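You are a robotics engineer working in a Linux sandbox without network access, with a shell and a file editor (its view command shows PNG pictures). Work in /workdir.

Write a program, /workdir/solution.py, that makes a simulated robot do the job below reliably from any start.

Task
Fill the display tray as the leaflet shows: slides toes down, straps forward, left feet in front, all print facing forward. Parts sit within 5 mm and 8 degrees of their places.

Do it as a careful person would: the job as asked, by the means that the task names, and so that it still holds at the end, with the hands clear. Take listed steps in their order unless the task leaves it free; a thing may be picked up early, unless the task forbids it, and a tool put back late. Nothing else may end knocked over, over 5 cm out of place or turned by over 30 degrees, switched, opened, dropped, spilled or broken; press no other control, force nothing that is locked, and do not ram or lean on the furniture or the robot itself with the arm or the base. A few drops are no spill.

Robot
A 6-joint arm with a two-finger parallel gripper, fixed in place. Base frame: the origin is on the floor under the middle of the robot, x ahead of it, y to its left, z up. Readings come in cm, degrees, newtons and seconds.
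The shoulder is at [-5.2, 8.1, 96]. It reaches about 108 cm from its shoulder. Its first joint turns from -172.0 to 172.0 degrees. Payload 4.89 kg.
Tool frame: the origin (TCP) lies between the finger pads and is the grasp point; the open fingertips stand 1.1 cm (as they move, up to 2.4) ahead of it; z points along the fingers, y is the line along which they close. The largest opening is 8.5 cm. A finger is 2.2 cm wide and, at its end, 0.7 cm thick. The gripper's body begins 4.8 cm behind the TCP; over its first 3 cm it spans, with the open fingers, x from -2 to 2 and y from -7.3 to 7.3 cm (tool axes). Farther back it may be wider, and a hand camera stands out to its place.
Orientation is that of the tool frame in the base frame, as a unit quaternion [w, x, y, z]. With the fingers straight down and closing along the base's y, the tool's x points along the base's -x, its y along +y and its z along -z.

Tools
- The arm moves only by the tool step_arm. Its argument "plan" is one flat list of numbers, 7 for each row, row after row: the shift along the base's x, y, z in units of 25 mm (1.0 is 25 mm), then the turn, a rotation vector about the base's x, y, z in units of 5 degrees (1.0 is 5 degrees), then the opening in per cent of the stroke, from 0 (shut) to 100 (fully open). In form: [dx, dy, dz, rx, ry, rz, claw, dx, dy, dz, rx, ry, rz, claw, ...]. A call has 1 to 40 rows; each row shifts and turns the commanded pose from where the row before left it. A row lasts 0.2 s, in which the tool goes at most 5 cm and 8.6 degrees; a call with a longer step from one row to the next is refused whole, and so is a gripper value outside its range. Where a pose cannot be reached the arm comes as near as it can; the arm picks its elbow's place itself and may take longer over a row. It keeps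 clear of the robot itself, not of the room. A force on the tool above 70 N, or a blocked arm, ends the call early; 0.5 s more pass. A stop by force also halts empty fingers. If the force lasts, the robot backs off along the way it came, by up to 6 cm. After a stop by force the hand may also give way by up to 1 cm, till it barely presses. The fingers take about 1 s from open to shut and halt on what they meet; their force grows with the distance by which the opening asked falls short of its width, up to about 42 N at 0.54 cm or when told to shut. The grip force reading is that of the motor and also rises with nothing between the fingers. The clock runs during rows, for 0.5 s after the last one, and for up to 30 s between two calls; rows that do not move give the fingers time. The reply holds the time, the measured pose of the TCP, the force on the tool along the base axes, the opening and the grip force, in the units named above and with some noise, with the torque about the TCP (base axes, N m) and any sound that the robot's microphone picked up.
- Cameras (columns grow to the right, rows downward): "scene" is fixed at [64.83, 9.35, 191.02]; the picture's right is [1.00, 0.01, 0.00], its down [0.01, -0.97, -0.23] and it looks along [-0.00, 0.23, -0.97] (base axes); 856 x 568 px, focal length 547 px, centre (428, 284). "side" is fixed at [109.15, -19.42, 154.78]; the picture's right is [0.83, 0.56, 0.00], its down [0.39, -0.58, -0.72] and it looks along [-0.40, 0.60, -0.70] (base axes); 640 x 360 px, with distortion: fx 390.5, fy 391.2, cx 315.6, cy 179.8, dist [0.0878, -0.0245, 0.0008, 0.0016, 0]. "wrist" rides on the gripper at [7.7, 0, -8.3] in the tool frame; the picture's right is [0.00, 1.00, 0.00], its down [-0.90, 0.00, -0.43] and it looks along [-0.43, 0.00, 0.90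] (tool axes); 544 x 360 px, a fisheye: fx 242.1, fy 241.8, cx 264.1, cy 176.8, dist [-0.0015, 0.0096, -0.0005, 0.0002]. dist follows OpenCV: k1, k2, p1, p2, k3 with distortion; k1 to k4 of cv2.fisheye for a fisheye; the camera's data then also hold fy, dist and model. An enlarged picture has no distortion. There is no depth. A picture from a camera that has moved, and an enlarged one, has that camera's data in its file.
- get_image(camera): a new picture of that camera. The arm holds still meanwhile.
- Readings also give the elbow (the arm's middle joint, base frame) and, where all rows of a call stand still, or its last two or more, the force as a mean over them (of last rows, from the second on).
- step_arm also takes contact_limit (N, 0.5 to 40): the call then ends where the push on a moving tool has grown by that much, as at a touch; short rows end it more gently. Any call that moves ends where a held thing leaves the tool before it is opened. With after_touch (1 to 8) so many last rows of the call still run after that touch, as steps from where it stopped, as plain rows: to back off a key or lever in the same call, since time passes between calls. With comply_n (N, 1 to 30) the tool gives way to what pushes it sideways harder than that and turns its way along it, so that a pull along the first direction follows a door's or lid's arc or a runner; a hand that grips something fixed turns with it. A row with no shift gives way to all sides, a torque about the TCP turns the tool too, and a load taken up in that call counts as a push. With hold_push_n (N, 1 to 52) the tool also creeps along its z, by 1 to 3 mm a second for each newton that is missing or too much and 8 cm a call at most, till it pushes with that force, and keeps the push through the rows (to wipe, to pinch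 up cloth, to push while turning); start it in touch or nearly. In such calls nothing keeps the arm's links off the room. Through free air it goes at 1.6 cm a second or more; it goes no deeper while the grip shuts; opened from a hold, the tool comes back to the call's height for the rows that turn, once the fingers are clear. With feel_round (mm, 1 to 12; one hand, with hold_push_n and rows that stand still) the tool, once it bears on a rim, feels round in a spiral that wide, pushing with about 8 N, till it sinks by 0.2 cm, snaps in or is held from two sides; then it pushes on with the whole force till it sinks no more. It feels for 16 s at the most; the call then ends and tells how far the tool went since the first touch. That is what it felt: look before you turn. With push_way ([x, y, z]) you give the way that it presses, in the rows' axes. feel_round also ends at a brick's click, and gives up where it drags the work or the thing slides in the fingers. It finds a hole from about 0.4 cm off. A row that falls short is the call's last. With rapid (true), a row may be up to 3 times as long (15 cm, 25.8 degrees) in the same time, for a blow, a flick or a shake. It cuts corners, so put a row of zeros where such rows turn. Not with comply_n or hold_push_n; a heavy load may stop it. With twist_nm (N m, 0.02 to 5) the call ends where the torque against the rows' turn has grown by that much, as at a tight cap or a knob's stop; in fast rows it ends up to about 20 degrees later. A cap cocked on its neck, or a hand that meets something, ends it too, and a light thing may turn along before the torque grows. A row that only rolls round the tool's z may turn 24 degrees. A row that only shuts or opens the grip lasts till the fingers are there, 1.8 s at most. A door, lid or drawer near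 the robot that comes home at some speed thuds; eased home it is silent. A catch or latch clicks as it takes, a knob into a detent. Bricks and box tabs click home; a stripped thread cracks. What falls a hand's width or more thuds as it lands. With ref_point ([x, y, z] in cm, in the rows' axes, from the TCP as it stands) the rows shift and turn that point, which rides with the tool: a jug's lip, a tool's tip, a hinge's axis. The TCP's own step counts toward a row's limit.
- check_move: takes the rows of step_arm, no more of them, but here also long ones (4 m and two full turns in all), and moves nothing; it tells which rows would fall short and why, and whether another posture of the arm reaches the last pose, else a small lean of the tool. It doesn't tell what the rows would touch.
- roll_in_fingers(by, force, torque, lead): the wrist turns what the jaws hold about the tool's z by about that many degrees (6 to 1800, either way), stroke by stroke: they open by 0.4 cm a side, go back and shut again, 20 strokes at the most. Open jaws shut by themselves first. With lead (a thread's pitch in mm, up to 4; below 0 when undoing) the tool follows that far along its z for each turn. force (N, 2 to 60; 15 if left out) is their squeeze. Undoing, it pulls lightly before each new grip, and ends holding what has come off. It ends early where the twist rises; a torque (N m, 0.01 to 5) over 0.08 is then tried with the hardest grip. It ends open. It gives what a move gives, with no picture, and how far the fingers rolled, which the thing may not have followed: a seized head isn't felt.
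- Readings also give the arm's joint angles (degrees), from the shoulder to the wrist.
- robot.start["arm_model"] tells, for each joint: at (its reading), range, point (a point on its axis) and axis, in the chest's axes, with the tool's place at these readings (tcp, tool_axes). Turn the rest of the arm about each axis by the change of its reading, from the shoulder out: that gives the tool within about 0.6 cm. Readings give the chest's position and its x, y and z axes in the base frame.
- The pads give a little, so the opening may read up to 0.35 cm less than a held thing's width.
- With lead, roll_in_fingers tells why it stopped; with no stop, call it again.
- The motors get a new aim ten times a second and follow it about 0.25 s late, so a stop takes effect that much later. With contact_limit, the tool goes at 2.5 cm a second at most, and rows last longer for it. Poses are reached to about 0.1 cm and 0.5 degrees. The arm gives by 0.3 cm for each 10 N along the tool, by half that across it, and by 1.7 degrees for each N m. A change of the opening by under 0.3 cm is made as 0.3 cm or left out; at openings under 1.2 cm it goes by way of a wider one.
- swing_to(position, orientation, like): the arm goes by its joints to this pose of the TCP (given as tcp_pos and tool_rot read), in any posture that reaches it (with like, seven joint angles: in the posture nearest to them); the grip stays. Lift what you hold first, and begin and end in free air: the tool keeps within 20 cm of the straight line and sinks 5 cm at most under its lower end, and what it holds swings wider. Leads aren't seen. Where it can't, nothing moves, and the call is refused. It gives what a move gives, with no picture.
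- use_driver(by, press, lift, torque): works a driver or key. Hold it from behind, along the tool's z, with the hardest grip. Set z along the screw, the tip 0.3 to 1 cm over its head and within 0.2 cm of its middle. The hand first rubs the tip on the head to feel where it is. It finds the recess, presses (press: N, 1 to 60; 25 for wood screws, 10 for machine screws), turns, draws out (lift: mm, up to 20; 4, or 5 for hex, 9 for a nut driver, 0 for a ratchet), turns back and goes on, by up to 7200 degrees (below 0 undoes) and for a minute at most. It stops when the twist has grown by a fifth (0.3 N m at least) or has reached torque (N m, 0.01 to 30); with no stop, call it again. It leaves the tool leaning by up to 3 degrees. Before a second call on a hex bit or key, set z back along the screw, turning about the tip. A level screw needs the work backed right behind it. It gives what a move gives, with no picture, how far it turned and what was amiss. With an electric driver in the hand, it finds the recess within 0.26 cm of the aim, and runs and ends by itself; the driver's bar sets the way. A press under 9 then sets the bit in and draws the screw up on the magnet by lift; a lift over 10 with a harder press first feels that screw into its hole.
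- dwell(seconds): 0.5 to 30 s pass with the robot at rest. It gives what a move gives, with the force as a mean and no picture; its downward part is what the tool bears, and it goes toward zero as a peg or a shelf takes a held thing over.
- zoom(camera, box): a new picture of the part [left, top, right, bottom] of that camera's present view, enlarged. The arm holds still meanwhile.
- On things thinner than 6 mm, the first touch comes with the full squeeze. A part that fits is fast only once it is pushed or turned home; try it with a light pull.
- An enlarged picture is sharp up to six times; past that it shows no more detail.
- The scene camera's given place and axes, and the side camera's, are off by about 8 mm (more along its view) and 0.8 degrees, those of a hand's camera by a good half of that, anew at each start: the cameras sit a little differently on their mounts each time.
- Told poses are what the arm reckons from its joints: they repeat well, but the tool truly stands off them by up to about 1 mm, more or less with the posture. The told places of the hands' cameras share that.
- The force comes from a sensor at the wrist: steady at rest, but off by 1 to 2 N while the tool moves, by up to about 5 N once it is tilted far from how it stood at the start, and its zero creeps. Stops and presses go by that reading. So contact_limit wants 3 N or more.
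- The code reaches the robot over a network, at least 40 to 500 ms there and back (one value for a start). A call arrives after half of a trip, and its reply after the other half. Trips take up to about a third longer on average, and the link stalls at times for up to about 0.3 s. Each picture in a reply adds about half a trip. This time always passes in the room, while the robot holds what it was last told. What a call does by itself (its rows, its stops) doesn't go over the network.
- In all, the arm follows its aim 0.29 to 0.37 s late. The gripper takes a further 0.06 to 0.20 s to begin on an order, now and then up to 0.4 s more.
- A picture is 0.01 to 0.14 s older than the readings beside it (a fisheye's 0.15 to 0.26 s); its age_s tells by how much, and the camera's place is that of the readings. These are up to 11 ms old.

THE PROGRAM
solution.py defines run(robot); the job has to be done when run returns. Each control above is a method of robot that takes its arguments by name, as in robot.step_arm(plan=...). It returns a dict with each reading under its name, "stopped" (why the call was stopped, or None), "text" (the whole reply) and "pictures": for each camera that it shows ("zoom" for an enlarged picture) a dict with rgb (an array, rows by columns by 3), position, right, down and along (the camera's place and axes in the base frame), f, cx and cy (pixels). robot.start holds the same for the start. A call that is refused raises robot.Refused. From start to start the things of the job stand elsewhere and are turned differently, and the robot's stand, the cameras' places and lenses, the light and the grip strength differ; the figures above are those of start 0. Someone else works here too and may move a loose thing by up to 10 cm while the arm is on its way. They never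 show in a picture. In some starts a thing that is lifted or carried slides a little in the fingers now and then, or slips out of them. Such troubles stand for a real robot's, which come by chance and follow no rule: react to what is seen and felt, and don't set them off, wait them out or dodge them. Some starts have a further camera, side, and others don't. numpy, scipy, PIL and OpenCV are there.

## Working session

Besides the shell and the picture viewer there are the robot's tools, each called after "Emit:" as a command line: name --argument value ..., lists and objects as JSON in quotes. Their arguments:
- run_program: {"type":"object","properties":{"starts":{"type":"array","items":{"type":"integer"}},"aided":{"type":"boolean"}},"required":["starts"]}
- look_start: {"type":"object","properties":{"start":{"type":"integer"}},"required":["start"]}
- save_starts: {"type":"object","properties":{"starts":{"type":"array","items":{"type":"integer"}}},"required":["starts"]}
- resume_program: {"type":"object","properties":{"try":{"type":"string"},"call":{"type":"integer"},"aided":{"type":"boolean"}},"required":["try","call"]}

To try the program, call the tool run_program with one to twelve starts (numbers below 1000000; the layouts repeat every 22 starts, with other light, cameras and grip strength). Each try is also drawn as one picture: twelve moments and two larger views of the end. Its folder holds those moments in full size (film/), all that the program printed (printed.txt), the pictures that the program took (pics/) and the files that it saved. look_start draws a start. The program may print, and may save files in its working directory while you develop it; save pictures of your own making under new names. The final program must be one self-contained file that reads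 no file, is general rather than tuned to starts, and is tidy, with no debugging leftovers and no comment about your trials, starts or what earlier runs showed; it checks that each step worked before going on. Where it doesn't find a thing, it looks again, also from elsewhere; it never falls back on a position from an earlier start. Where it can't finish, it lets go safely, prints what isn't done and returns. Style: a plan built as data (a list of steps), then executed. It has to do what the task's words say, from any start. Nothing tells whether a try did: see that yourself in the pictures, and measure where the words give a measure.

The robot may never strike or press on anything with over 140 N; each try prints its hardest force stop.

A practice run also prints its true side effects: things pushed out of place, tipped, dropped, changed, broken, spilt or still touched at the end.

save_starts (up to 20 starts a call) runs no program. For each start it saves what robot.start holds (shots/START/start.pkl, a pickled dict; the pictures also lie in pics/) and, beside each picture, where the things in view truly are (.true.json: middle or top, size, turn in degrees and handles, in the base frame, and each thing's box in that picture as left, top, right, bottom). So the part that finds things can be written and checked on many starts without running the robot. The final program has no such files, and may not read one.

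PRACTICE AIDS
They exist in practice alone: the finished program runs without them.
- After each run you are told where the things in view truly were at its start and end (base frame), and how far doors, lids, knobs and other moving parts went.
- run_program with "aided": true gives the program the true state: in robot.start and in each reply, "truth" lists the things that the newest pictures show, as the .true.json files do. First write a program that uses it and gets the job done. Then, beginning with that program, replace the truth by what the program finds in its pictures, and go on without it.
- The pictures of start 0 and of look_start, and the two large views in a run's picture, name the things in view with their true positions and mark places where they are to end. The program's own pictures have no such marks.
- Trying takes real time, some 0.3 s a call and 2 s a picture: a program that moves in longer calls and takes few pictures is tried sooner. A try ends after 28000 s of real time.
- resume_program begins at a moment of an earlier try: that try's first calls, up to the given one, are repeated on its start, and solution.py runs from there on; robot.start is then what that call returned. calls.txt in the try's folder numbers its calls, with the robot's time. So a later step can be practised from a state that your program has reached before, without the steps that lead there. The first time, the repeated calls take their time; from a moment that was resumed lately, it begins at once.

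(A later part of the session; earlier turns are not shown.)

```bash
cd /workdir && cat src/e_parts.py | head -420
```

```text
# ---------------------------------------------------------------------------------------- the tray

def yaw_of(pose):
    return bearing(pose[:3, 0])


def on_table(pose):
    return shift(*at(pose)[:2], TABLE) @ turn(Z, yaw_of(pose))


def face_grip(x, depth, flip=0, lean=0, tilt=0):
    """The tool's pose on an upright flat thing, with the pads on its faces, depth under its top.

    The tool leans within the thing's plane, and tilts out of it.
    """
    tool = shift(x, 0, -depth) @ DOWN @ turn(Z, flip) @ shift(z=-fingertip(0.3))
    return about((x, 0, 0.9 - depth), turn(Y, lean) @ turn(X, tilt)) @ tool


def hook_grip(x, depth, flip, lean, tilt):
    """A tilted grip and its opening: one fingertip comes down on the card's face, and the other passes its edge."""
    sine, cosine = abs(np.sin(np.radians(tilt))), np.cos(np.radians(tilt))
    bite, extra = depth / cosine**0.75, max(0, abs(tilt) - 35) / 22
    gap = 1.7 + (bite - 0.5) * sine + extra
    tip = shift(0, -np.sign(tilt) * extra / 2, 0.3 * sine - bite / 2 * cosine)
    return shift(x, 0, -bite / 2) @ turn(Y, lean) @ turn(X, tilt) @ tip @ DOWN @ turn(Z, flip) @ shift(z=-fingertip(gap)), gap


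def tipped(pose, pivot, grip, spare=0.5):
    """The pose of an upright thing, tipped forward about a point as far as the arm's reach asks."""
    poses = [pose @ about(pivot, turn(X, angle)) for angle in range(40)]
    return next((pose for pose in poses if solve_arm(pose @ grip)[1] >= spare), poses[-1])


class Tray(Thing):
    def __init__(self, cell):
        super().__init__(cell, *TRAY_WALLS)

    def look(self, azimuth, pitch, distance, radius, roll=0.0, spot=(0, 0, RIM)):
        return self.cell.look(apply(self.pose, spot), yaw_of(self.pose) + 90 + azimuth, pitch, distance, radius, roll)

    def sight(self, view):
        """Take the tray's rough pose from a wide view. Returns whether it shows there."""
        view.camera.balance([view])
        middle = at(view.pose) + view.pose[:3, 2] * (TABLE - at(view.pose)[2]) / view.pose[2, 2]
        (score, pose), = scan([view], TRAY_PATTERN, middle, 55, bearing(outward(middle)) + np.arange(-180, 0, 4), 0.6)
        self.locate(pose)
        return score > 0.4

    def calibrate(self):
        """Learn from several views of the tray how the hand's camera is mounted. Returns the views if they fit."""
        camera = self.cell.wrist
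        views = [self.look(azimuth, pitch, distance, 20, roll) for azimuth, pitch, distance, roll in
                 ((0, 35, 36, 0), (0, 5, 32, 0), (0, 12, 32, -80), (-70, 35, 32, 0), (70, 35, 32, 0))]
        camera.balance(views)
        (_, pose), = scan(views, TRAY_PATTERN, at(self.pose), 12, yaw_of(self.pose) + np.arange(-20, 21, 2), 0.3)
        error = np.zeros(6)
        for cues, reaches in ((tray_outline, (1.5, 1, 0.6, 0.4, 0.3)), (tray_rim, (0.25, 0.2, 0.15, 0.1, 0.1, 0.1))):
            numbers, share = adjust(views, cues, lambda v, view: inv(view.told @ nudge(error + v[6:])) @ pose @ nudge(v),
                                    ON_TABLE + (0.5, 0.5, 0.9, 0.6, 0.6, 0.6), reaches)
            pose, error = pose @ nudge(numbers), error + numbers[6:]
        self.locate(pose)
        if share > 0.45:
            camera.error = error
            return views

    def track(self, *views):
        """Bring the pose up to date. Returns False if the tray is not about where it was."""
        riders = [thing for thing in self.cell.things if thing.base in (self, self.cell.arm)]
        boxes = [box for thing in riders for box in thing.boxes(self.pose)]
        rough = fit(views, unhidden(tray_outline, boxes), self.pose, (0.5, 0.5, 0, 0, 0, 2), (0.8, 0.5, 0.3))[0]
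        pose, share = max((fit(views, unhidden(tray_rim, boxes), start, (0.2, 0.2, 0, 0, 0, 1), (0.25, 0.15, 0.1, 0.1))
                           for start in (self.pose, rough)), key=share_of)
        if share > 0.3:
            self.locate(pose)
        return share > 0.3

    def find(self):
        """Look where the tray was last seen, then round that place from other sides."""
        if self.track(self.look(0, 5, 30, 19)):
            return
        last = self.pose
        for azimuth in (0, 40, -40):
            views = [self.look(azimuth, pitch, 44, 30) for pitch in (5, 35)]
            for _, pose in scan(views, TRAY_PATTERN, at(last), 22, yaw_of(last) + np.arange(-46, 47, 2), 0.3, 2):
                self.locate(fit(views, tray_outline, pose, ON_TABLE, (1.5, 1, 0.6))[0])
                if self.track(self.look(0, 5, 30, 19)):
                    return
                self.locate(last)
        raise Trouble("the tray is not to be found")

    def views(self, angles, distance, radius, spot=(0, 0, RIM)):
        """Views of a spot of the tray, with the tray's pose brought up to date."""
        for _ in range(2):
            views = [self.look(*pair, distance, radius, spot=spot) for pair in angles]
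            if self.track(*views):
                break
            self.find()
        return views

    def drag(self, way):
        """Take the tray by its front wall and slide it over the table."""
        cell, wall = self.cell, shift(0, WALL / 2 - TRAY_Y, RIM) @ face_grip(0, 2.2)
        cell.travel(shift(z=5) @ self.pose @ wall, 2.4)
        if not self.track(cell.snap(apply(self.pose, (0, 0, RIM)), 25)) or cell.lower(self.pose @ wall) > 0.5:
            raise Trouble("the fingers did not get onto the tray's wall")
        cell.arm.grip(0)
        cell.go(straight(cell.arm.pose, shift(*way) @ cell.arm.pose, 0.4))
        self.locate(shift(*way) @ self.pose)
        cell.arm.grip(2.4)
        cell.rise(6)
        self.find()


# --------------------------------------------------------------------------------------- the parts

@dataclass(eq=False)
class Hold:
    """A way to take a part: the tool's pose in the part's frame, the opening, and the part's width there."""
    pose: np.ndarray
    gap: float
    width: float = 0.3
    cost: float = 0.0


class Part(Thing):
    """A thing that is found, taken, put on its seat and looked at there.

    One that has fallen, or is not found where it should be, is astray: it is sought in any pose,
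    and picked up by whichever of its holds the hand has room for.
    """

    stages = ()                                  # paths of (height over the seat, aim behind it), each after a look
    aims = ((0, 0), (0, 0), (-0.1, 0), (0.1, 0))  # further behind and aside, try by try
    release = 1.5                                # by how much the fingers open there
    ends = (-1, 0.5)                             # between which heights over its end the last path has to stop
    tolerance = (0.45, 0.45, 0.5, 7, 7, 7)       # along and about its own axes
    least_share = 0.33                           # of its edges, that has to show on the seat
    lying = np.eye(4)                            # how it is best laid on the table
    caution = 0                                  # how much more the last bit of room round the fingers counts
    sag = 1.2                                    # how much higher than planned the table may keep the fingers

    def __init__(self, cell, name, seat, *bounds):
        super().__init__(cell, *bounds)
        self.name, self.tray, self.seat = name, cell.tray, seat
        self.middle = (self.bounds.min((0, 1)) + self.bounds.max((0, 1))) / 2
        self.home = self.hold = None             # where it stood when it was taken, and by which hold
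        self.ready = False                       # whether it can go to its seat as it is held
        self.tare = 0.0                          # what the wrist felt before it took the part
        self.astray = self.done = False
        self.tried = []                          # tool poses that it was sought with in vain, or picked up with astray

    @property
    def grip(self):
        return inv(self.local)

    @property
    def target(self):
        return self.tray.pose @ self.seat

    def locate(self, pose, base=None, astray=False):
        super().locate(pose, base)
        self.astray = astray

    def ease(self):
        return 0.0

    def advance(self):
        """Take the next step toward the seat. Returns whether the part sits well."""
        if self.astray:
            self.rescue()
        elif self.base is None:
            self.take()
        elif self.base is not self.tray and self.ready:
            self.put()
        elif self.base is not self.tray:
            self.set_down()
        elif not self.sits() and not self.astray:
            self.mend()
        return self.done

    def find(self):
        """Look where the part was last seen, then wider and from other sides."""
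        if self.pose is not None and self.examine(self.pose):
            return
        for views in self.cell.lookouts(self):
            if any(self.examine(pose) for pose in self.candidates(views)):
                return
        self.astray = self.pose is not None
        raise Trouble("it is not to be found")

    def in_sight(self, cues, pose):
        """The cues, without what other things hide of the part at this pose."""
        return unhidden(cues, self.cell.obstacles(self, seen_from=pose))

    def approach(self, tool, gap):
        """Come in along the fingers, gently."""
        arm, start = self.cell.arm, drawn_in(tool @ shift(z=-5), 0.5)
        self.cell.travel(start, gap)
        self.tare = arm.load()
        arm.follow(straight(start, tool, 0.5), touch=6)
        if norm(at(arm.pose) - at(tool)) > 0.6:
            arm.follow(straight(arm.pose, start, 1.0))
            raise Trouble("the fingers met something on their way to it")

    def seize(self, hold, ready):
        self.hold, self.ready = hold, ready
        self.locate(self.pose, self.cell.arm)
        self.cell.arm.grip(0)

    def goal(self, height, behind=0.0, aside=0.0):
        """The tool's pose that has the held part this far over and behind its seat, and along its own x."""
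        return shift(*(height * Z + behind * self.tray.pose[:3, 1])) @ self.target @ shift(aside) @ self.grip

    @property
    def entry(self):
        return self.goal(*self.stages[0][0])

    def bring(self):
        self.cell.travel(drawn_in(self.entry, 0.5))

    def put(self):
        """Lower the part to its seat. Where it catches, lift it, look again and aim a little differently."""
        self.bring()
        for aim in self.aims:
            if all(self.feed(stage, *aim) for stage in self.stages):
                return self.let_go(self.target, self.tray)
            self.cell.rise(max(0, (at(self.entry) - at(self.cell.arm.pose))[2]), 1.0)
        self.ready = False
        raise Trouble("it catches on its way in")

    def feed(self, stage, further, aside):
        self.align()
        start, *path = (self.goal(height, behind + further, aside) for height, behind in stage)
        self.cell.arm.settle(start)
        low, high = self.ends if stage is self.stages[-1] else Part.ends
        return low < self.cell.lower(*path) < high

    def let_go(self, pose, base=None):
        self.cell.arm.grip(self.hold.width + self.release)
        self.locate(pose, base)
        self.cell.rise(6.5)

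    def judge(self, views):
        """Measure the part on its seat, and note whether it sits well. Returns its pose and the share that shows."""
        pose, share = self.measure(views)
        error = inv(self.target) @ pose
        self.done = share > self.least_share and all(abs(np.r_[at(error), rotation_vector(error)]) < self.tolerance)
        return pose, share

    def sits(self):
        """Look at the part on its seat, and tell whether it sits well."""
        spot = np.maximum(at(self.seat), (-99, -99, RIM))
        pose, share = self.judge(self.tray.views(self.checks, 28, 18, spot))
        if self.done or share > (0.7 if self.astray else self.least_share):
            self.locate(pose, self.tray)
        else:
            self.locate(self.pose, astray=True)
        return self.done

    def seize_seated(self):
        hold = max(self.mendings, key=lambda hold: reachable(self.pose @ hold.pose, 0))
        self.approach(self.pose @ hold.pose, hold.gap)
        self.seize(hold, True)

    def mend(self):
        """Lift out a part that is only nearly seated, to put it in again."""
        self.seize_seated()
        self.cell.rise(self.stages[0][0][0], 1.0)

    def rescue(self):
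        """See whether the part has fallen onto its seat or back to where it stood. If not, seek it and pick it up."""
        def near(pose):
            return pose is not None and norm((at(pose) - at(self.pose))[:2]) < 8

        if near(self.target):
            self.sits()
        if not self.astray or near(self.home) and self.examine(self.home):
            return
        self.hunt()
        if self.lies_well() and self.examine(on_table(self.pose)):
            return
        hold, tool = self.best_hold()
        self.tried.append(tool)
        self.approach(tool, hold.gap)
        self.pick_up(hold)

    def pick_up(self, hold):
        self.seize(hold, False)
        self.cell.rise(4, 0.5)

    def lies_well(self):
        return False

    def hunt(self):
        """Find the part round the place where it was lost, however it lies."""
        cell, size = self.cell, norm(self.bounds.max((0, 1)) - self.middle)
        seeds = [shift(z=-share * self.height_at(self.pose)) @ self.pose for share in (0, 0.4, 0.8, 1.2)]
        spot = np.r_[apply(self.pose, self.middle)[:2], TABLE + 5]
        flips = [about(self.middle, turn(*flip)) for flip in ((X, 0), (X, 180), (Y, 180), (Z, 180), (Y, 90), (Y, -90))]
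        boxes = cell.obstacles(self)
        decoys = [box for part in cell.parts.values() if part is not self and part.pose is not None
                  and self.colour and part.colour == self.colour for box in part.boxes()]
        for azimuths, distance, radius in (((-100, -45, 0, 45, 100), 40, 24), ((-70, 0, 20, 70), 48, 40)):
            wide = cell.look_about(spot, azimuths, 40, distance, radius)
            for rough in Hunt(self.appearance, wide, boxes, decoys).best(seeds, 2):
                views = cell.look_about(apply(rough, self.middle), (80, 10, 0, -80), 42, 20 + size, 3 + 1.2 * size)
                hunt = Hunt(self.appearance, views, boxes, decoys)
                poses = hunt.best([rough @ flip for flip in flips], 3)
                fits = [fit(views, self.in_sight(self.loose_cues, pose), pose, (1, 1, 1, 8, 8, 8))
                        for pose in [rough, *poses[1:]] + [poses[0] @ flip for flip in flips]]
                pose, share = max(fits, key=lambda item: item[1] + hunt.score(item[0][None])[0])
                if share > 0.45 and hunt.score(pose[None])[0] > 0.1:
                    return self.locate(pose, astray=True)
        raise Trouble("it is not to be found")

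    def leaves_room(self, grip, gap):
        """Whether the open hand stays clear of the part itself."""
        balls = hand_balls(gap)
        return all(distance_to(apply(grip, balls[:, :3]), [(np.eye(4), *box) for box in self.bounds]) > balls[:, 3])

    def times_tried(self, tool):
        return sum(norm(at(tool) - at(other)) < 3 and tool[:3, 2] @ other[:3, 2] > 0.9 for other in self.tried)

    def costs(self):
        return [hold.cost for hold in self.holds]

    def best_hold(self):
        """The hold for which the hand has most room, and the tool's pose for it."""
        def worth(room):
            return room + self.caution * min(room, 0.3)

        cell, options = self.cell, []
        for hold, cost in zip(self.holds, self.costs()):
            tool = self.pose @ hold.pose
            if tool[2, 2] > -0.25 or not reachable(tool) or (rise := dip(tool, hold.gap, hold.width)) > self.sag:
                continue
            tool = shift(z=rise) @ tool
            options.append((cost + 0.6 * (1 + tool[2, 2]) + 0.3 * rise + 0.5 * self.times_tried(tool), hold, tool))
        best = (-99, None, None)
        for cost, hold, tool in sorted(options, key=lambda option: option[0]):
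            way = [(pose, hold.gap) for pose in (tool, tool @ shift(z=-2.5), tool @ shift(z=-5))]
            way += [(tool, gap) for gap in span(hold.width, hold.gap, 0.8)[:-1]]
            room = 0.8
            for pose, gap in way + [(shift(z=4) @ way[2][0], hold.gap)]:
                if worth(room) - cost > best[0]:
                    room = min(room, cell.room(drawn_in(pose, 0.5), gap, self))
            if room > -0.6 and worth(room) - cost > best[0]:
                best = (worth(room) - cost, hold, tool)
        if best[1] is None:
            raise Trouble("the hand has no room to take it")
        return best[1:]

    def laid(self, grip):
        """The ways to lay the part down from this grip, the truest first; from a slanting one it topples flat."""
        poses = [turn(axis, angle) @ self.lying @ shift(*-self.middle)
                 for angle in (0, 25, -25, 50, -50, 65, -65) for axis in (X, Y)]
        return [(k, pose) for k, pose in enumerate(poses) if k != 1 and (pose @ grip)[2, 2] < -0.3]

    def rest(self):
        """A pose on bare table in which the hand can leave the part."""
        spots = self.cell.bare_spots(self)
        for (_, laid), spot in product(self.laid(self.grip), spots[::1 + len(spots) // 600]):
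            pose = shift(z=-self.height_at(spot @ laid)) @ spot @ laid
            rise = dip(pose @ self.grip, self.hold.gap)
            if rise < 1.5 and self.cell.room(shift(z=rise) @ pose @ self.grip, self.hold.gap) > 1.5:
                return shift(z=rise) @ pose
        raise Trouble("there is no room to lay it down")

    def lay(self, pose):
        cell = self.cell
        cell.travel(drawn_in(shift(z=4) @ pose @ self.grip, 0.5))
        cell.lower(pose @ self.grip, limit=4)
        self.open_and_leave(pose)

    def open_and_leave(self, pose):
        arm = self.cell.arm
        arm.grip(self.hold.gap)
        self.locate(pose)
        self.cell.go([drawn_in(tool, 0.5) for tool in straight(arm.pose, arm.pose @ shift(z=-6), 1.5)])


class Upright(Part):
    """A flat part that stands upright in a holder and is pinched by its faces."""

    checks = ((0, 5), (25, 45))
    play = (0.05, 0.2, 0.05, 0, 0.3, 0.5)        # how far it may seem to lie off its grip

    def __init__(self, cell, name, seat, holder, *bounds):
        super().__init__(cell, name, seat, *bounds)
        self.holder, self.half, self.height = holder, self.bounds[..., 0].max(), -self.bounds[..., 2].min()

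    def take(self):
        self.find()
        cell, grip, self.home = self.cell, self.usual.pose, self.pose
        fingers = at(grip @ shift(z=fingertip(0.3)))
        cell.travel(tipped(shift(z=4.5) @ self.pose, fingers, grip) @ grip, self.usual.gap)
        view = cell.snap(at(self.pose), 9)
        pose, share = fit([view], self.cues, self.pose, (0.1, 0.5, 0, 0, 0, 1), (0.4, 0.3, 0.2, 0.12))
        if share < 0.4:
            raise Trouble("it has moved")
        if cell.lower(tipped(pose, fingers, grip) @ grip) > 0.5:
            raise Trouble("the fingers met something over it")
        self.locate(tipped(pose, (0, -1.8, TABLE - at(pose)[2]), grip, 1.3))
        cell.go(straight(cell.arm.pose, self.pose @ grip, 0.5, 1.5))
        self.seize(self.usual, True)
        cell.go(straight(cell.arm.pose, cell.arm.pose @ shift(z=-3), 1.0))

    def seize(self, hold, ready):
        """The pads turn the part square to themselves, and bring it to the middle."""
        super().seize(hold, ready)
        across = max(self.local[:3, :2].T, key=lambda axis: abs(axis[1]))
        axis = np.cross(across * np.sign(across[1]), Y)
        self.local = about((0, 0, 1.5), turn(unit(axis), np.degrees(np.arcsin(norm(axis))))) @ self.local
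        self.local[1, 3] = 0

    def align(self):
        """Measure the held part and the tray in one picture, so that the camera's errors cancel."""
```

```bash
cd /workdir && sed -n '420,826p' src/e_parts.py
```

```text
        """Measure the held part and the tray in one picture, so that the camera's errors cancel."""
        view = self.cell.snap(at(self.pose) - self.height * Z, 30)
        if not self.tray.track(view):
            raise Trouble("the tray has moved")
        local, share = fit([view], self.cues, self.local, self.play, (0.3, 0.2, 0.12, 0.08), held=True)
        self.local = local if share > 0.4 else self.local


# --------------------------------------------------------------------------------------- the cards

PUSH = 0.05


class Card(Upright):
    LEANS, TILTS = (0, 25, -25, 45, -45), (0, 18, -18, 35, -35, 50, -50, 65, -65)
    colour, caution, sag, ends = None, 3, 0.15, (-1, 3)
    aims = ((0, 0), (0, 0.25), (0, -0.25), (-0.1, 0), (0.1, 0))

    def __init__(self, cell, name, seat, holder, ring, slots, front=None):
        half, _, bottom = ring[2]
        super().__init__(cell, name, seat, holder, ((-half, -0.2, bottom), (half, 0.2, 0)))
        self.appearance, self.loose_cues = card_appearance(ring, slots, front), card_cues(ring, slots, bool(front))
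        self.footprint, self.mendings = (2 * half + 2, 5), [self.usual]

    @property
    def least_share(self):
        """One edge of a card that has fallen flat on the tray can look like the top of a seated one."""
        return 0.7 if self.astray else 0.47

    def stand(self, pose):
        self.locate(pose)
        self.holder.locate(on_table(pose))

    def measure(self, views):
        return fit(views, self.seated_cues, self.target, (0.5, 0.5, 0.5, 4, 4, 4))

    def rim(self, side):
        """The middle of the edge that lies this many degrees round from the top, half its length, and the way across."""
        half, across = (self.half, self.height) if side % 180 == 0 else (self.height / 2, 2 * self.half)
        return shift(z=-self.height / 2) @ turn(Y, side) @ shift(z=across / 2), half, across

    @cached_property
    def holds(self):
        holds = []
        for side in (0, 90, -90, 180):
            rim, half, _ = self.rim(side)
            places = [(x, depth) for depth in (1.9, 1.0) for x in span(depth - half, half - depth, 2 + half / 8)]
            for (x, depth), flip, lean, tilt in product(places, (0, 180), self.LEANS, self.TILTS):
                pose, gap = hook_grip(x, depth, flip, lean, tilt)
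                cost = abs(side) / 400 + abs(x) / 50 + abs(lean) / 300 + abs(tilt) / 70 + (1.9 - depth) / 3
                if self.leaves_room(rim @ pose, gap):
                    holds.append(Hold(rim @ pose, gap, cost=cost))
        return holds

    def jam(self):
        """The card's lowest corner and, if it stands a little askew between the tray's walls, by how much."""
        corner = min(self.points(99), key=lambda point: apply(self.pose, point)[2])
        x, y, z = self.pose[2, :3]
        skew = (np.degrees(np.arctan2(x, z)) + 45) % 90 - 45
        inside = all(abs(apply(inv(self.tray.pose) @ self.pose, corner)) < (TRAY_X + 0.3, TRAY_Y, RIM))
        return corner, skew * (inside and abs(y) < 0.35 and abs(skew) < 12)

    def costs(self):
        """A jammed card is taken near its high end."""
        pull = 0.5 if self.jam()[1] else 0
        return [hold.cost - pull * at(self.pose @ hold.pose)[2] for hold in self.holds]

    def pry(self, hold):
        """Raise the card's edge on one finger, about its far edge, while the other keeps bearing on its face."""
        arm, tool, pose = self.cell.arm, self.cell.arm.pose, self.pose
        up, along = -np.sign(hold.pose[1, 2]) * pose[:3, 1], tool[:3, 2]
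        across, way = tool[:3, 1] * np.sign(up @ tool[:3, 1]), unit(along - up * (up @ along))
        points = apply(pose, self.points(0.4))
        far = points[np.argmax(points @ way)]
        lip = min(points[abs((points - at(tool)) @ tool[:3, 0]) < 1.1], key=lambda point: point @ across)
        bite, tilt = fingertip(hold.gap) - (lip - at(tool)) @ along, np.degrees(np.arcsin(-up @ along))
        for angle in range(0, int(tilt) - 36, 4):
            step, slope = about(far, turn(np.cross(up, way), angle)), np.radians(tilt - angle)
            arm.gap = max(1.25, (bite * np.sin(slope) + PUSH) / np.cos(slope))
            place = apply(step, lip) + (bite - fingertip(arm.gap)) * along + arm.gap / 2 * across
            self.cell.go([frame(place, tool[:3, :3])])
            self.locate(step @ pose, astray=True)

    def pick_up(self, hold):
        """Push a jammed card plumb before lifting it. If something else comes up with a card, put both back."""
        cell, pose, (corner, skew) = self.cell, self.pose, self.jam()
        arm, start = cell.arm, cell.arm.pose
        most = self.tare + CARD_WEIGHT * 2 * self.half * self.height + 1.3
        self.pry(hold)
        self.seize(hold, False)
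        if skew:
            cell.lower(self.pose @ about(corner, turn(Y, skew)) @ self.grip, limit=15)
        for height in (2, 2 + max(0, self.height_at(pose) - self.height_at(self.pose))):
            cell.rise(height, 0.5)
            if overloaded := arm.load() > most:
                break
        if overloaded or arm.width > hold.width + 0.2:
            cell.lower(start, limit=8)
            self.open_and_leave(pose)
            self.astray = True
            raise Trouble("something else came up with it")

    def footings(self):
        return self.cell.bare_spots(self)

    def held_side(self):
        """The edge over which the fingers reach."""
        def remoteness(side):
            tool = inv(self.rim(side)[0]) @ self.grip @ shift(z=fingertip(0.3))
            return 3 * tool[2, 2] - at(tool)[2] + abs(side) / 100
        return min((0, 90, -90, 180), key=remoteness)

    def stand_down(self, stand, grips):
        """Lower the held card, posed as stand, onto a footing where the hand has room for these grips. Returns that."""
        cell, body = self.cell, apply(stand, self.points(2))
        tools, boxes = [stand @ grip for grip in (self.grip, *grips)], cell.obstacles(self.holder)
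        for least, spot in product((2, 0.8), self.footings()):
            if (all(cell.room(shift(z=z) @ spot @ tool, 2.5) > least for tool in tools for z in (0, 7))
                    and distance_to(apply(spot, body), boxes).min() > 0.4):
                cell.travel(shift(z=7) @ spot @ tools[0])
                for ground in (spot, on_table(spot)):
                    if (left := cell.lower(shift(z=-0.5) @ ground @ tools[0], limit=9)) > 0.2:
                        break
                if left > 5:
                    raise Trouble("it met something over the table")
                return ground
        raise Trouble("there is no room to stand it")

    def set_down(self):
        """Stand the card on the table and slide the loosened fingers along its edge: to the corner that is nearer
        the top or, on the top edge, to the usual hold."""
        if self.symmetric and self.local[1, 1] < 0:
            self.local = self.local @ turn(Z, 180)
        cell, side = self.cell, self.held_side()
        rim, half, across = self.rim(side)
        flip, way = 180 * (self.local[1, 1] < 0), -np.sign(side)
        x, depth = (way * (half - 1.4), 2.1) if side else self.pinch
        level, askew, final = (rim @ face_grip(x, depth, flip, *angles) for angles in ((0, 0), (0, 32), (45 * way, 0)))
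        path, stand = straight(self.grip, level, 0.8, 4), shift(z=across) @ inv(rim)
        spot = self.stand_down(stand, [level, askew, final])
        cell.arm.grip(1.3)
        self.locate(spot @ stand, astray=True)
        cell.go([self.pose @ tool for tool in path])
        cell.arm.grip(2.5)
        cell.go(straight(cell.arm.pose, self.pose @ askew, 0.8, 4))
        self.locate(spot @ shift(self.sight_standing(spot, stand)) @ stand, astray=True)
        cell.go(straight(cell.arm.pose, self.pose @ final, 0.8, 4))
        self.seize(self.usual, not side)
        cell.rise(3)

    def sight_standing(self, spot, stand):
        """How far along its lower edge the card stands from the spot. It may lean between the open fingers."""
        view = self.cell.snap(apply(self.cell.arm.pose, (4, 0, 6)), 12)

        def fitted(guess):
            numbers, share = adjust([view], self.loose_cues, lambda v, _: inv(view.pose) @ spot @ nudge(guess + v) @ stand,
                                    (0.7, 0.4, 0, 3, 0, 3), (0.7, 0.5, 0.3, 0.2, 0.12, 0.12))
            return share, guess[0] + numbers[0]

        share, offset = max(map(fitted, grid(span(-2, 2, 0.8), [0], [0], (-4, 0, 4), [0], [0])))
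        return offset if share > 0.4 else 0


class Divider(Card):
    symmetric = True

    def __init__(self, cell, name, seat, holder, half, slots):
        super().__init__(cell, name, seat @ shift(z=FLOOR + DIVIDER_HEIGHT), holder, card_ring(half, DIVIDER_HEIGHT, 0), slots)
        self.cues, self.seated_cues = divider_cues(half), divider_cues(half, 2)

    def examine(self, pose):
        views = [self.cell.look(at(pose) - Z, yaw_of(pose) + azimuth, *rest) for azimuth, *rest in self.looks]
        (_, pose), = scan(views, divider_pattern(self.half), at(pose), 1.6, yaw_of(pose) + span(-4, 4, 0.5), 0.07)
        pose = pose @ shift(z=STAND + self.height)
        pose, share = fit(views, self.in_sight(self.cues, pose), pose, (1, 1, 0, 0, 0, 3), (0.5, 0.3, 0.2, 0.12, 0.12))
        if share > 0.6:
            self.stand(pose)
        return share > 0.6


class LongDivider(Divider):
    looks = ((90, 40, 27, 17), (90, 0, 27, 17))
    pinch = (3.4, 2.5)
    usual = Hold(face_grip(*pinch), 2.5)
    stages = ([(11.4, 0), (6.6, 0)], [(6.6, 0), (-0.1, 0)])
    tolerance = (0.45, 0.45, 0.5, 5, 1.5, 1.5)

    def __init__(self, cell, name, stand):
        super().__init__(cell, name, shift(0, DIVIDER_Y), stand, LONG, LONG_SLOTS)

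    def rescue(self):
        """Nothing keeps this card plumb in the tray, so it is put in anew even if it has fallen onto its seat."""
        super().rescue()
        if self.done:
            self.done = False
            self.mend()

    def footings(self):
        """While the slides fill the table, the card is best stood across the top of its holder."""
        top = self.holder.pose @ shift(z=HOLDER_HEIGHT)
        return [top @ turn(Z, flip + angle) for angle in (10, -10, 20, -20) for flip in (0, 180)] + super().footings()

    def candidates(self, views):
        found = scan(views, divider_pattern(LONG), at(self.tray.pose), 35, np.arange(180), 0.14, 3)
        return [pose @ turn(Z, 0 if pose[:3, 1] @ outward(at(pose)) > 0 else 180) @ shift(z=STAND + self.height)
                for _, pose in found]


class ShortDivider(Divider):
    looks = ((-80, 35, 24, 11), (0, 5, 22, 11))
    pinch = (-2.5, 2.2)
    usual = Hold(face_grip(*pinch), 1.8)
    stages = ([(11.4, 0), (-0.1, 0)],)

    def __init__(self, cell, name, column, rack):
        super().__init__(cell, name, shift(column * COLUMN, DIVIDER_Y) @ turn(Z, 90), rack, SHORT, SHORT_SLOTS)
        self.in_rack = shift(0, -column * RACK_PITCH, STAND + DIVIDER_HEIGHT)

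    def racked(self):
        return [part for part in self.cell.parts.values()
                if isinstance(part, ShortDivider) and part.base is None and (part is self or not part.astray)]

    def candidates(self, views):
        pattern = divider_pattern(SHORT, [at(part.in_rack)[1] for part in self.racked()])
        yaws = yaw_of(self.tray.pose) + np.arange(-10, 150, 2)
        return [pose @ self.in_rack for _, pose in scan(views, pattern, at(self.tray.pose), 60, yaws, 0.14, 3)]

    def stand(self, pose):
        self.holder.locate(pose @ inv(self.in_rack))
        for part in self.racked():
            part.locate(self.holder.pose @ part.in_rack)


class Header(Card):
    symmetric, pinch = False, (0, 2.8)
    usual = Hold(face_grip(*pinch), 4.0)
    cues = seated_cues = staticmethod(header_cues)
    tolerance = (0.45, 0.7, 0.45, 5, 3, 3)
    stages = ([(8, -0.2), (5.0, -0.2)], [(5.0, 0.08), (-0.7, 0.08)])
    aims, ends = ((0, 0), (0, 0), (-0.15, 0), (0, 0.25), (0, -0.25)), (0.15, 3.5)

    def __init__(self, cell, name, stand):
        super().__init__(cell, name, shift(0, SLOT_Y, SLOT_FLOOR + HEADER_HEIGHT), stand,
                         card_ring(HEADER, HEADER_HEIGHT, 1.3), [], HEADER_FRONT)

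    def candidates(self, views):
        found = scan(views, HEADER_PATTERN, at(self.tray.pose), 40, yaw_of(self.tray.pose) + np.arange(-70, 70, 2), 0.3)
        return [pose @ shift(z=STAND + self.height) for _, pose in found]

    def examine(self, pose):
        views = [self.cell.look(at(pose) - 5 * Z, yaw_of(pose) + azimuth, pitch, 34, 19)
                 for azimuth, pitch in ((75, 50), (110, 25))]
        (_, pose), = scan(views, HEADER_PATTERN, at(pose), 3, yaw_of(pose) + span(-6, 6, 1), 0.2)
        pose = pose @ shift(z=STAND + self.height)
        pose, share = fit(views, self.in_sight(self.cues, pose), pose, (1, 1, 0.1, 2, 0, 4),
                          (1, 0.7, 0.5, 0.3, 0.2, 0.12))
        if share > 0.55:
            self.stand(pose)
        return share > 0.55

    def reached(self, foot, spare=0.5):
        """The tool's pose that has the card's lower edge at foot, with the card tipped as far as the reach asks."""
        return tipped(foot @ shift(z=self.height), -self.height * Z, self.grip, spare) @ self.grip

    def goal(self, *aim):
        return self.reached(super().goal(*aim) @ self.local @ shift(z=-self.height))

    def feed(self, stage, *aim):
        """A card that has slid down in the fingers meets the wall in front of its slot early, and so shows how far."""
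        fed = super().feed(stage, *aim)
        slid = at(inv(self.target) @ self.pose)[2] - (RIM - SLOT_FLOOR)
        if not fed and stage is self.stages[0] and slid < 2.3:
            self.local = self.local @ shift(z=-slid)
        return fed

    def bring(self):
        """Lift the card and come in from behind, over the back wall."""
        end = self.target @ shift(0, 0.2, 8.8 - self.height)
        foot = self.pose @ shift(z=-self.height)
        beside, behind, _ = apply(inv(end), at(foot))
        if behind < -2 or abs(beside) > 25:
            foot = end @ shift(0, 4, 2)
            self.cell.travel(self.reached(foot, 0.8))
        start = shift(z=at(foot)[2] - TABLE) @ on_table(foot)
        above = shift(z=max(0, at(end)[2] - at(start)[2])) @ start
        self.cell.go([self.reached(foot, 0.8) for foot in straight(start, above, 1.5) + straight(above, end, 1.5, 3)])


# --------------------------------------------------------------------------------------- the clips

def end_grip(height, width, tilt=0, flip=0):
    """Across a clip's width, with the fingertips at this height, and the tool tilted toward the front."""
    tool = shift(z=height) @ DOWN @ turn(Z, 90 + flip) @ shift(z=-fingertip(width))
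    return Hold(about((0, 0, height + 0.6), turn(X, tilt)) @ tool, width + 1.4, width)


class Rail(Thing):
    """The clips sit in a row on its blade, with the star at the right end."""

    def __init__(self, cell):
        super().__init__(cell, ((-14, -2, 0), (14, 2, 1)), ((-14, -0.4, 0), (14, 0.4, CLIP_ON_RAIL)))

    def inspect(self):
        """Look along the rail, and lay it through the clips. Returns the view, and their rough poses by colour."""
        view = self.cell.look(at(self.pose) + 3 * Z, yaw_of(self.pose) + 90, 45, 26, 19)
        yaws = yaw_of(self.pose) + span(-24, 24, 6)
        found = {colour: pose for colour in (*COLUMNS, "red") for score, pose in
                 scan([view], clip_pattern(colour), at(self.pose), 16, yaws, 0.15) if score > 0.6}
        if "red" in found:
            ways = [-apply(inv(found["red"]), at(pose)) for pose in found.values()]
            way = max((way for way in ways if way[0] > 8 and abs(bearing(way)) < 15), key=norm, default=X)
            self.locate(found["red"] @ turn(Z, bearing(way)) @ shift(-2 * RAIL_PITCH))
        return view, found


class Clip(Upright):
    usual = Hold(face_grip(0, 0.75), 2.4, 0.7)
    mendings = [end_grip(-CLIP_BLOCK - 0.05, 2 * CLIP_HALF, 0, flip) for flip in (0, 180)]
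    across = (-1.8, 2 * CLIP_HALF)               # where, and how wide, it is taken when it lies astray
    stages = ([(3.4, -0.3), (2.15, -0.3), (2.15, 0.12), (1.3, 0.12)],)
    checks, ends, release = ((0, 50),), (-1, 0.3), 0.6
    play = (0.04, 0.2, 0.6, 0, 6, 1)
    lying, footprint = turn(X, -90), (10, 10)

    def __init__(self, cell, name, colour, seat, rail):
        body = np.vstack(clip_parts(colour))
        super().__init__(cell, name, seat @ shift(z=CLIP_BLOCK), rail, (body.min(0), body.max(0)))
        self.colour, self.appearance = colour, clip_appearance(colour)
        self.cues = self.loose_cues = clip_cues(colour)

    def candidates(self, views):
        yaws = yaw_of(self.tray.pose) + np.arange(-90, 90, 10)
        (_, star), = scan(views, clip_pattern("red"), at(self.tray.pose), 45, yaws, 0.2)
        self.holder.locate(star @ shift(-2 * RAIL_PITCH))
        return [star @ shift(z=CLIP_ON_RAIL)]

    def stand(self, pose):
        self.locate(pose)

    def examine(self, _):
        """Look for the clip along the rail."""
        view, found = self.holder.inspect()
        if (pose := found.get(self.colour)) is None:
            return False
        views = [view, self.cell.look(at(pose) + 4 * Z, yaw_of(pose) + 180, 12, 18, 6)]
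        (_, pose), = scan(views, clip_pattern(self.colour), at(pose), 1.5, yaw_of(pose) + span(-9, 9, 3), 0.1)
        pose, share = fit(views, self.cues, pose @ shift(z=CLIP_ON_RAIL), (1, 1, 0, 0, 0, 6),
                          (0.4, 0.3, 0.2, 0.12, 0.12))
        if share > 0.45:
            self.locate(pose)
        return share > 0.45

    def align(self):
        close = self.cell.snap(at(self.pose) - 2 * Z, 6)
        if not self.tray.track(close, self.cell.snap(at(self.pose), 30)):
            raise Trouble("the tray has moved")
        play = self.play if self.hold is self.usual else (0.05, 0.2, 0.3, 4, 0, 0)
        local, share = fit([close], self.cues, self.local, play, (0.7, 0.4, 0.3, 0.2, 0.12, 0.08), held=True)
        self.local = local if share > 0.4 else self.local

    def measure(self, views):
        return fit(views, lambda eye: [(self.colour, CLIP_FACE)], self.target, (0.7, 0, 0.7, 0, 4, 0),
                   (1.4, 0.8, 0.5, 0.3, 0.2, 0.12))

    def mend(self):
        """A clip that stays high stands on the strap of the slide behind it. Any other is slid along the wall."""
        if at(self.local)[2] > at(self.seat)[2] + 0.3:
            return self.cell.parts[f"{self.colour} left slide"].push_back()
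        self.local[2, 3] = at(self.seat)[2]
        self.seize_seated()
        self.cell.lower(self.goal(0), limit=8)
        self.let_go(self.target, self.tray)

    def fits_seat(self, grip):
        return -0.05 < grip[1, 2] < 0.8 and grip[2, 2] < 0

    @cached_property
    def holds(self):
        holds = [end_grip(*self.across, tilt, flip) for tilt in range(-165, 181, 15) for flip in (0, 180)]
        return [replace(hold, cost=0 if self.fits_seat(hold.pose) else 0.5 + self.laid(hold.pose)[0][0] / 25)
                for hold in holds if self.laid(hold.pose)]

    def seize(self, hold, ready):
        super().seize(hold, self.fits_seat(hold.pose))

    def set_down(self):
        self.lay(self.rest())
        self.astray = True


class Star(Clip):
    """The header leans either way in its slot, so the star's long leg first pushes it to the back."""

    usual = Hold(face_grip(0, -1.4), 2.4, 0.7)
    mendings, mend = [usual], Part.mend
    across = (STAR_MIDDLE - 0.6, 2 * STAR_RADIUS)
    stages = ([(3.4, -0.7), (2.15, -0.7), (2.15, 0.45), (1.0, 0.45), (-0.7, 0.15)],)
    ends, tolerance = (0.3, 1.2), (0.45, 0.7, 0.45, 8, 8, 8)

    def __init__(self, cell, name, rail):
        super().__init__(cell, name, "red", shift(STAR_X, SLOT_Y, SLOT_FLOOR + HEADER_HEIGHT), rail)

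    def goal(self, *aim):
        return tipped(super().goal(*aim) @ self.local, -2.2 * Z, self.grip) @ self.grip

    def measure(self, views):
        return fit(views, self.cues, self.target, (0.7, 0.1, 0.7, 0, 4, 0), (1.4, 0.8, 0.5, 0.3, 0.2, 0.12))
```

```bash
cd /workdir && cat src/d_cell.py src/f_slides.py
```

```text
# ------------------------------------------------------------------------------ moving and looking

TABLE_BOX = (shift(z=TABLE), np.array([-200, -200, -9]), np.array([200, 200, 0]))


def dip(tool, *gaps):
    """How far the arm has to rise for the hand, at these openings, to stay clear of the table."""
    balls = np.vstack([np.r_[hand_balls(gap), np.c_[fingertips(gap), np.zeros(8)]] for gap in gaps])
    return max(0, 0.15 - clearance(tool, balls, [TABLE_BOX]))


class Thing:
    """Boxes that the arm keeps off. A thing stands on the table, or rides on another or on the arm."""

    def __init__(self, cell, *bounds):
        self.cell, self.bounds = cell, np.array(bounds, float)
        self.base = self.local = None
        cell.things.append(self)

    @property
    def pose(self):
        return self.local if self.base is None else self.base.pose @ self.local

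    def locate(self, pose, base=None):
        self.base, self.local = base, pose if base is None else inv(base.pose) @ pose

    def boxes(self, seen_from=np.eye(4)):
        return [(inv(seen_from) @ self.pose, *box) for box in self.bounds]

    def points(self, step):
        return np.vstack([grid(*(span(a, b, step) for a, b in zip(*box))) for box in self.bounds])

    def height_at(self, pose):
        """How high over the table its lowest point is at this pose."""
        return apply(pose, self.points(99))[:, 2].min() - TABLE


class Cell:
    """The arm, its cameras and what is known to stand round it."""

    def __init__(self, robot):
        self.robot, self.arm = robot, Arm(robot)
        self.wrist, self.overhead = Camera(), Camera()
        self.things = []

    @property
    def held(self):
        return next((thing for thing in self.things if thing.base is self.arm), None)

    def obstacles(self, *but, seen_from=np.eye(4)):
        but = (self.held, *but)
        return [box for thing in self.things if thing.local is not None and thing not in but
                for box in thing.boxes(seen_from)]

    def balls(self, gap):
        """Balls that cover the hand and what it holds."""
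        if not self.held:
            return hand_balls(gap)
        points = apply(self.held.local, self.held.points(3.0))
        return np.vstack([hand_balls(self.arm.width), np.c_[points, np.full(len(points), 0.3)]])

    def room(self, tool, gap, *but):
        """How far the empty hand and the arm are, at this pose, from all but the given things."""
        return clearance(tool, hand_balls(gap), self.obstacles(*but)) if reachable(tool) else -99

    def travel(self, goal, gap=STROKE):
        """Go to a pose over whatever stands in between. An empty hand opens to gap on the way."""
        arm = self.arm
        arm.gap = arm.gap if self.held else gap
        balls, start = self.balls(max(gap, min(arm.width, STROKE))), arm.pose
        boxes = self.obstacles() + [TABLE_BOX]
        at_ends = min(2.5, clearance(start, balls, boxes), clearance(goal, balls, boxes))
        routes = []
        for level in range(0 if norm(at(goal) - at(start)) < 12 else 18, 50, 4):
            up, down = ([pose] + [drawn_in(shift(z=rise) @ pose)
                                  for rise in span(0, max(0, TABLE + level - at(pose)[2]), 3.5)[1:]]
                        for pose in (start, goal))
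            across = sweep_round(up[-1], down[-1])
            lack = max(wanted - clearance(pose, balls, boxes)
                       for poses, wanted in ((up + down, at_ends), (across, 2.5)) for pose in poses)
            routes.append((lack, up[1:] + across + down[-2::-1]))
            if lack < 0.1:
                break
        self.go(min(routes, key=lambda item: item[0])[1])

    def go(self, poses):
        if not self.arm.follow(poses):
            raise Trouble(f"the arm did not get through ({self.arm.stopped})")

    def rise(self, height, step=2.0):
        self.go([drawn_in(pose, 0.4) for pose in straight(self.arm.pose, shift(z=height) @ self.arm.pose, step)])

    def lower(self, *goals, limit=5.0):
        """Go down through the poses, or till the hand meets something. Returns the height that is left."""
        legs = zip((self.arm.pose, *goals), goals)
        self.arm.follow([pose for leg in legs for pose in straight(*leg, 0.5)], touch=limit)
        return at(self.arm.pose)[2] - at(goals[-1])[2]

    def snap(self, target, radius):
        """A picture from the hand of a point's surroundings."""
        local = apply(inv(self.arm.pose @ shift(*CAMERA) @ turn(Y, -CAMERA_TILT) @ turn(Z, 90)), target)
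        lens = self.robot.start["pictures"]["wrist"]
        size = np.array(lens["rgb"].shape[1::-1])
        half = np.clip(lens["f"] * np.arctan(radius / norm(local)), 45, size[1] / 2 - 1)
        spot = (lens["cx"], lens["cy"]) + lens["f"] * np.arctan2(norm(local[:2]), local[2]) * unit(local[:2])
        spot = np.clip(spot, half, size - half)
        reply = self.robot.zoom(camera="wrist", box=[float(v) for v in (*(spot - half), *(spot + half))])
        return View(reply["pictures"]["zoom"], self.wrist, self.arm.pose, self.arm.width)

    def look(self, target, azimuth, pitch, distance, radius, roll=0.0):
        """Point the hand's camera at a target along an azimuth, pitch away from straight down."""
        place = target + distance * apply(turn(Z, azimuth) @ turn(Y, -pitch), Z)
        for _ in range(60):
            ahead, back = unit(target - place), -heading(azimuth + roll)
            back = unit(back - ahead * (back @ ahead))
            tool = frame(place, np.c_[back, np.cross(ahead, back), ahead]) @ turn(Y, 13) @ shift(*-CAMERA)
            if solve_arm(tool)[1] < 1:
                place = place - outward(place)
            elif solve_arm(tool)[0][1] < JOINT_RANGE[1, 0]:
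                place = place + 2 * outward(place)
            elif not reachable(tool):
                azimuth += 10 if solve_arm(tool)[0][5] > 0 else -10
                place = place + outward(place)
            elif clearance(tool, self.balls(STROKE), self.obstacles()) < 3:
                place = place + 1.5 * Z
            else:
                self.travel(tool)
                return self.snap(target, radius)
        raise Trouble("there is no place to look from")

    def look_down(self, target, distance, radius):
        return self.look(target, bearing(outward(target)), 8, distance, radius)

    def look_about(self, target, azimuths, pitch, distance, radius):
        """Views of a point from above and from several sides."""
        return [self.look(target, bearing(outward(target)) + azimuth, pitch if azimuth else 5, distance, radius)
                for azimuth in azimuths]

    def look_overhead(self):
        rows, columns = self.robot.start["pictures"]["scene"]["rgb"].shape[:2]
        return View(self.robot.zoom(camera="scene", box=[0, 0, columns, rows])["pictures"]["zoom"], self.overhead)


# -------------------------------------------------------------------------------------- the slides

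def side_hold(y, tilt, roll, flip, gap, width):
    """Tilted toward the toe and rolled to one side, with the fingers' corners just over the table."""
    axes = turn(Y, roll) @ turn(X, tilt) @ DOWN @ turn(Z, 90 + flip)
    tips = np.vstack([fingertips(gap), fingertips(0.6 * width)])
    pose = axes @ shift(z=-fingertip(0.6 * width))
    return Hold(shift(0, y, 0.3 - apply(pose, tips)[:, 2].min()) @ pose, gap, width)


HEEL_HOLDS = [side_hold(-4.6, tilt, 0, 0, 6.0, 4.3) for tilt in (45, 52, 40)]
CARRY_HOLDS = [side_hold(1.0, tilt, roll, flip, 7.4, 5.55) for roll in (0, 20, -20)
               for tilt in (0, 15, -15, 30, -30, 40, -40) for flip in (0, 180)]


class Slide(Part):
    """A slide is stood up by its heel. Where the hand can't get at the heel, it is first laid elsewhere."""

    stages = ([(16, -0.35), (4, -0.35), (1.8, 0.08), (-0.1, 0.08)],)
    ends, checks, least_share = (-1, 1.6), ((0, 5), (90, 38)), 0.24
    tolerance = (0.42, 0.7, 0.6, 5.5, 8, 6)
    mendings, footprint = HEEL_HOLDS, (7, 16.5)

    def __init__(self, cell, name, colour, foot):
        seat = shift(COLUMNS[colour], SOLE_Y[foot], FLOOR + 7.45) @ turn(X, -90) @ turn(Y, 180)
        super().__init__(cell, name, seat, ((-2.3, -7.45, 0), (2.3, -1.3, 2)),
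                         ((-2.9, -1.3, 0), (2.9, 4.1, 4.8)), ((-2.8, 4.1, 0), (2.8, 7.45, 2.4)))
        self.colour, self.foot, self.appearance = colour, foot, slide_appearance(colour, foot)
        self.cues = self.loose_cues = slide_cues(colour, foot)
        self.spot = None                         # where it is to be laid

    def candidates(self, views):
        found = scan(views, slide_pattern(self.colour), at(self.tray.pose), 60, np.arange(0, 180, 6), 0.4, 3)
        return [pose for score, pose in found if score > 0.5]

    def examine(self, pose):
        """Look at the slide of this colour that lies there, and read which foot it is."""
        view = self.cell.look_down(at(pose) + 2 * Z, 25, 12)
        (score, pose), = scan([view], slide_pattern(self.colour), at(pose), 4, np.arange(0, 180, 5), 0.3)
        pose, _ = max((fit([view], self.cues, pose @ turn(Z, k), ON_TABLE) for k in (0, 180)), key=share_of)
        match = read_foot(view, pose)
        slide = self.cell.parts[f"{self.colour} {max(match, key=match.get)} slide"]
        if score < 0.6 or match[slide.foot] < 0.55:
            return False
        slide.locate(fit([view], slide.cues, pose, ON_TABLE, (0.3, 0.2, 0.12))[0])
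        return slide is self

    def room(self, hold, pose):
        tool = pose @ hold.pose
        room = min(self.cell.room(shift(z=z) @ tool, hold.gap, self) for z in (0, 2.5, 5))
        return min(room, 2) - self.times_tried(tool)

    def ranked(self, holds, pose, least):
        """The holds for which the hand has room, best first."""
        rooms = [min(self.room(hold, pose), 1.2) - 0.01 * k for k, hold in enumerate(holds)]
        return [holds[k] for k in np.argsort(rooms)[::-1] if rooms[k] > least]

    def ease(self):
        if self.pose is None:
            return -99
        return 2 if self.ranked(HEEL_HOLDS, self.pose, 0.5) else min(1, max(self.room(h, self.pose) for h in CARRY_HOLDS))

    def suits(self, spot, holds):
        return any(all(self.room(hold, spot @ turn(Z, swing)) > 1.2 for swing in (-5, 5)) for hold in holds)

    def choose_hold(self):
        """The hold, and the spot to lay the slide on if it can't go to the tray with that hold."""
        for hold in self.ranked(HEEL_HOLDS, self.pose, 0.5):
            return hold, None
        bare = self.cell.bare_spots(self)
        for least, next_holds in product((0.3, -0.3), (HEEL_HOLDS[:1], CARRY_HOLDS[:2])):
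            suits = cache(lambda k: self.suits(bare[k], next_holds))
            for hold, k in product(self.ranked(CARRY_HOLDS, self.pose, least), range(len(bare))):
                if suits(k) and self.room(hold, bare[k]) > 0.8:
                    return hold, bare[k]
        self.astray = True
        raise Trouble("the hand has no room to take it")

    def take(self):
        self.find()
        cell, (hold, self.spot) = self.cell, self.choose_hold()
        cell.travel(drawn_in(shift(z=6) @ self.pose @ hold.pose), hold.gap)
        pose, share = fit([cell.snap(at(self.pose), 12)], self.cues, self.pose, (0.5, 0.5, 0, 0, 0, 3))
        if share < 0.25 or norm(at(pose) - at(self.pose)) > 0.7:
            raise Trouble("it has moved")
        if cell.lower(self.pose @ hold.pose, limit=6) > 0.5:
            self.tried += [self.pose @ hold.pose] * 2
            raise Trouble("the fingers met something over it")
        self.seize(hold, self.spot is None)
        cell.rise(6)
        self.sight()

    def sight(self, radius=12):
        """Measure how the slide, squeezed as it is, lies in the fingers; it may have swung. Returns the view."""
        view = self.cell.snap(apply(self.pose, (0, 1 + radius - 12, 2)), radius)
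        squeeze = self.grip @ np.diag([1, self.cell.arm.width / self.hold.width, 1, 1]) @ self.local
        parts = [apply(squeeze, part) for part in SLIDE_PARTS[self.foot]]

        def fitted(swing, spread=(0.2, 0.6, 0.3, 6, 1, 2)):
            start = about((0, 0, 1.2), turn(Y, swing)) @ self.local
            return fit([view], lambda eye: [(self.colour, outline(parts, eye))], start, spread, held=True)

        local, share = fitted(0, (0.2, 0.6, 0.05, 4, 1, 2))
        if share < 0.65:
            local, share = max(map(fitted, range(-36, 37, 12)), key=share_of)
        if share > 0.5:
            swing, self.local = norm(rotation_vector(local @ self.grip)), local
            if swing > 8:
                self.spot, self.ready = None, self.ready and self.grip[1, 2] > 0.6 and reachable(self.entry)
        return view

    def goal(self, height, behind=0.0, aside=0.0):
        """Near the floor the toe is swung back to the wall. Further forward, the slide would lean, or stop the clip."""
        swing = about((0, -2, 0), turn(X, -2 if height < 3 else 0))
        return super().goal(height, behind, aside) @ self.local @ swing @ self.grip

    def align(self):
        if not self.tray.track(self.sight(20)):
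            raise Trouble("the tray has moved")
        if not self.ready:
            raise Trouble("it has swung in the fingers")

    def set_down(self):
        spot, self.spot = self.spot, None
        self.lay(self.rest() if spot is None else spot)

    def push_back(self):
        """Reach under the seated slide's strap with the shut fingers, and push its sole to the wall behind it."""
        fingers = turn(X, 75) @ DOWN @ turn(Z, 90) @ shift(z=-fingertip(0.3))
        before, behind = (self.target @ shift(0, -0.6, z) @ fingers for z in (2.9, 2.1))
        self.approach(before, 0.3)
        self.cell.lower(behind, limit=6)
        self.cell.go([before, before @ shift(z=-4), before @ shift(z=-8)])

    def lies_well(self):
        return self.pose[2, 2] > 0.97 and at(self.pose)[2] < TABLE + 0.6 and bool(self.ease() > -0.3)

    @cached_property
    def holds(self):
        """Across the heel, the middle and the toe, and across the heel's thickness, from all round."""
        places = [(shift(0, y, 1) @ turn(Y, roll), gap, width, abs(y) / 25 + abs(roll) / 100)
                  for y, gap, width in ((-4.6, 6.0, 4.3), (1.0, 7.4, 5.55), (5.2, 7.2, 5.4)) for roll in (0, 20, -20)]
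        places += [(shift(0, -4.8, 1) @ turn(Y, 90), 4.0, 1.9, 0.3)]
        holds = []
        for (place, gap, width, cost), tilt, flip in product(places, range(0, 360, 15), (0, 180)):
            pose = place @ turn(X, tilt) @ DOWN @ turn(Z, 90 + flip) @ shift(z=0.9 - fingertip(width))
            if self.leaves_room(pose, gap) and self.laid(pose):
                holds.append(Hold(pose, gap, width, cost + self.laid(pose)[0][0] / 12))
        return holds

    def measure(self, views):
        middle = apply(self.seat, (0, 0, 2.36))[:2]

        def cues(eye):
            marks = outline(SLIDE_PARTS[self.foot], eye)
            points, eye = apply(self.seat, marks[:, :3]), apply(self.seat, eye)
            at_rim = points + (eye - points) * np.maximum(RIM - points[:, 2:], 0) / (eye[2] - points[:, 2:])
            return [(self.colour, marks[np.all(abs(at_rim[:, :2] - middle) < (3.1, 2.55), axis=1)])]
        return fit(views, cues, self.target @ shift(z=-0.2), (0.4, 0.3, 0.4, 6, 4, 4), (1, 0.8, 0.5, 0.3, 0.2, 0.12))
```

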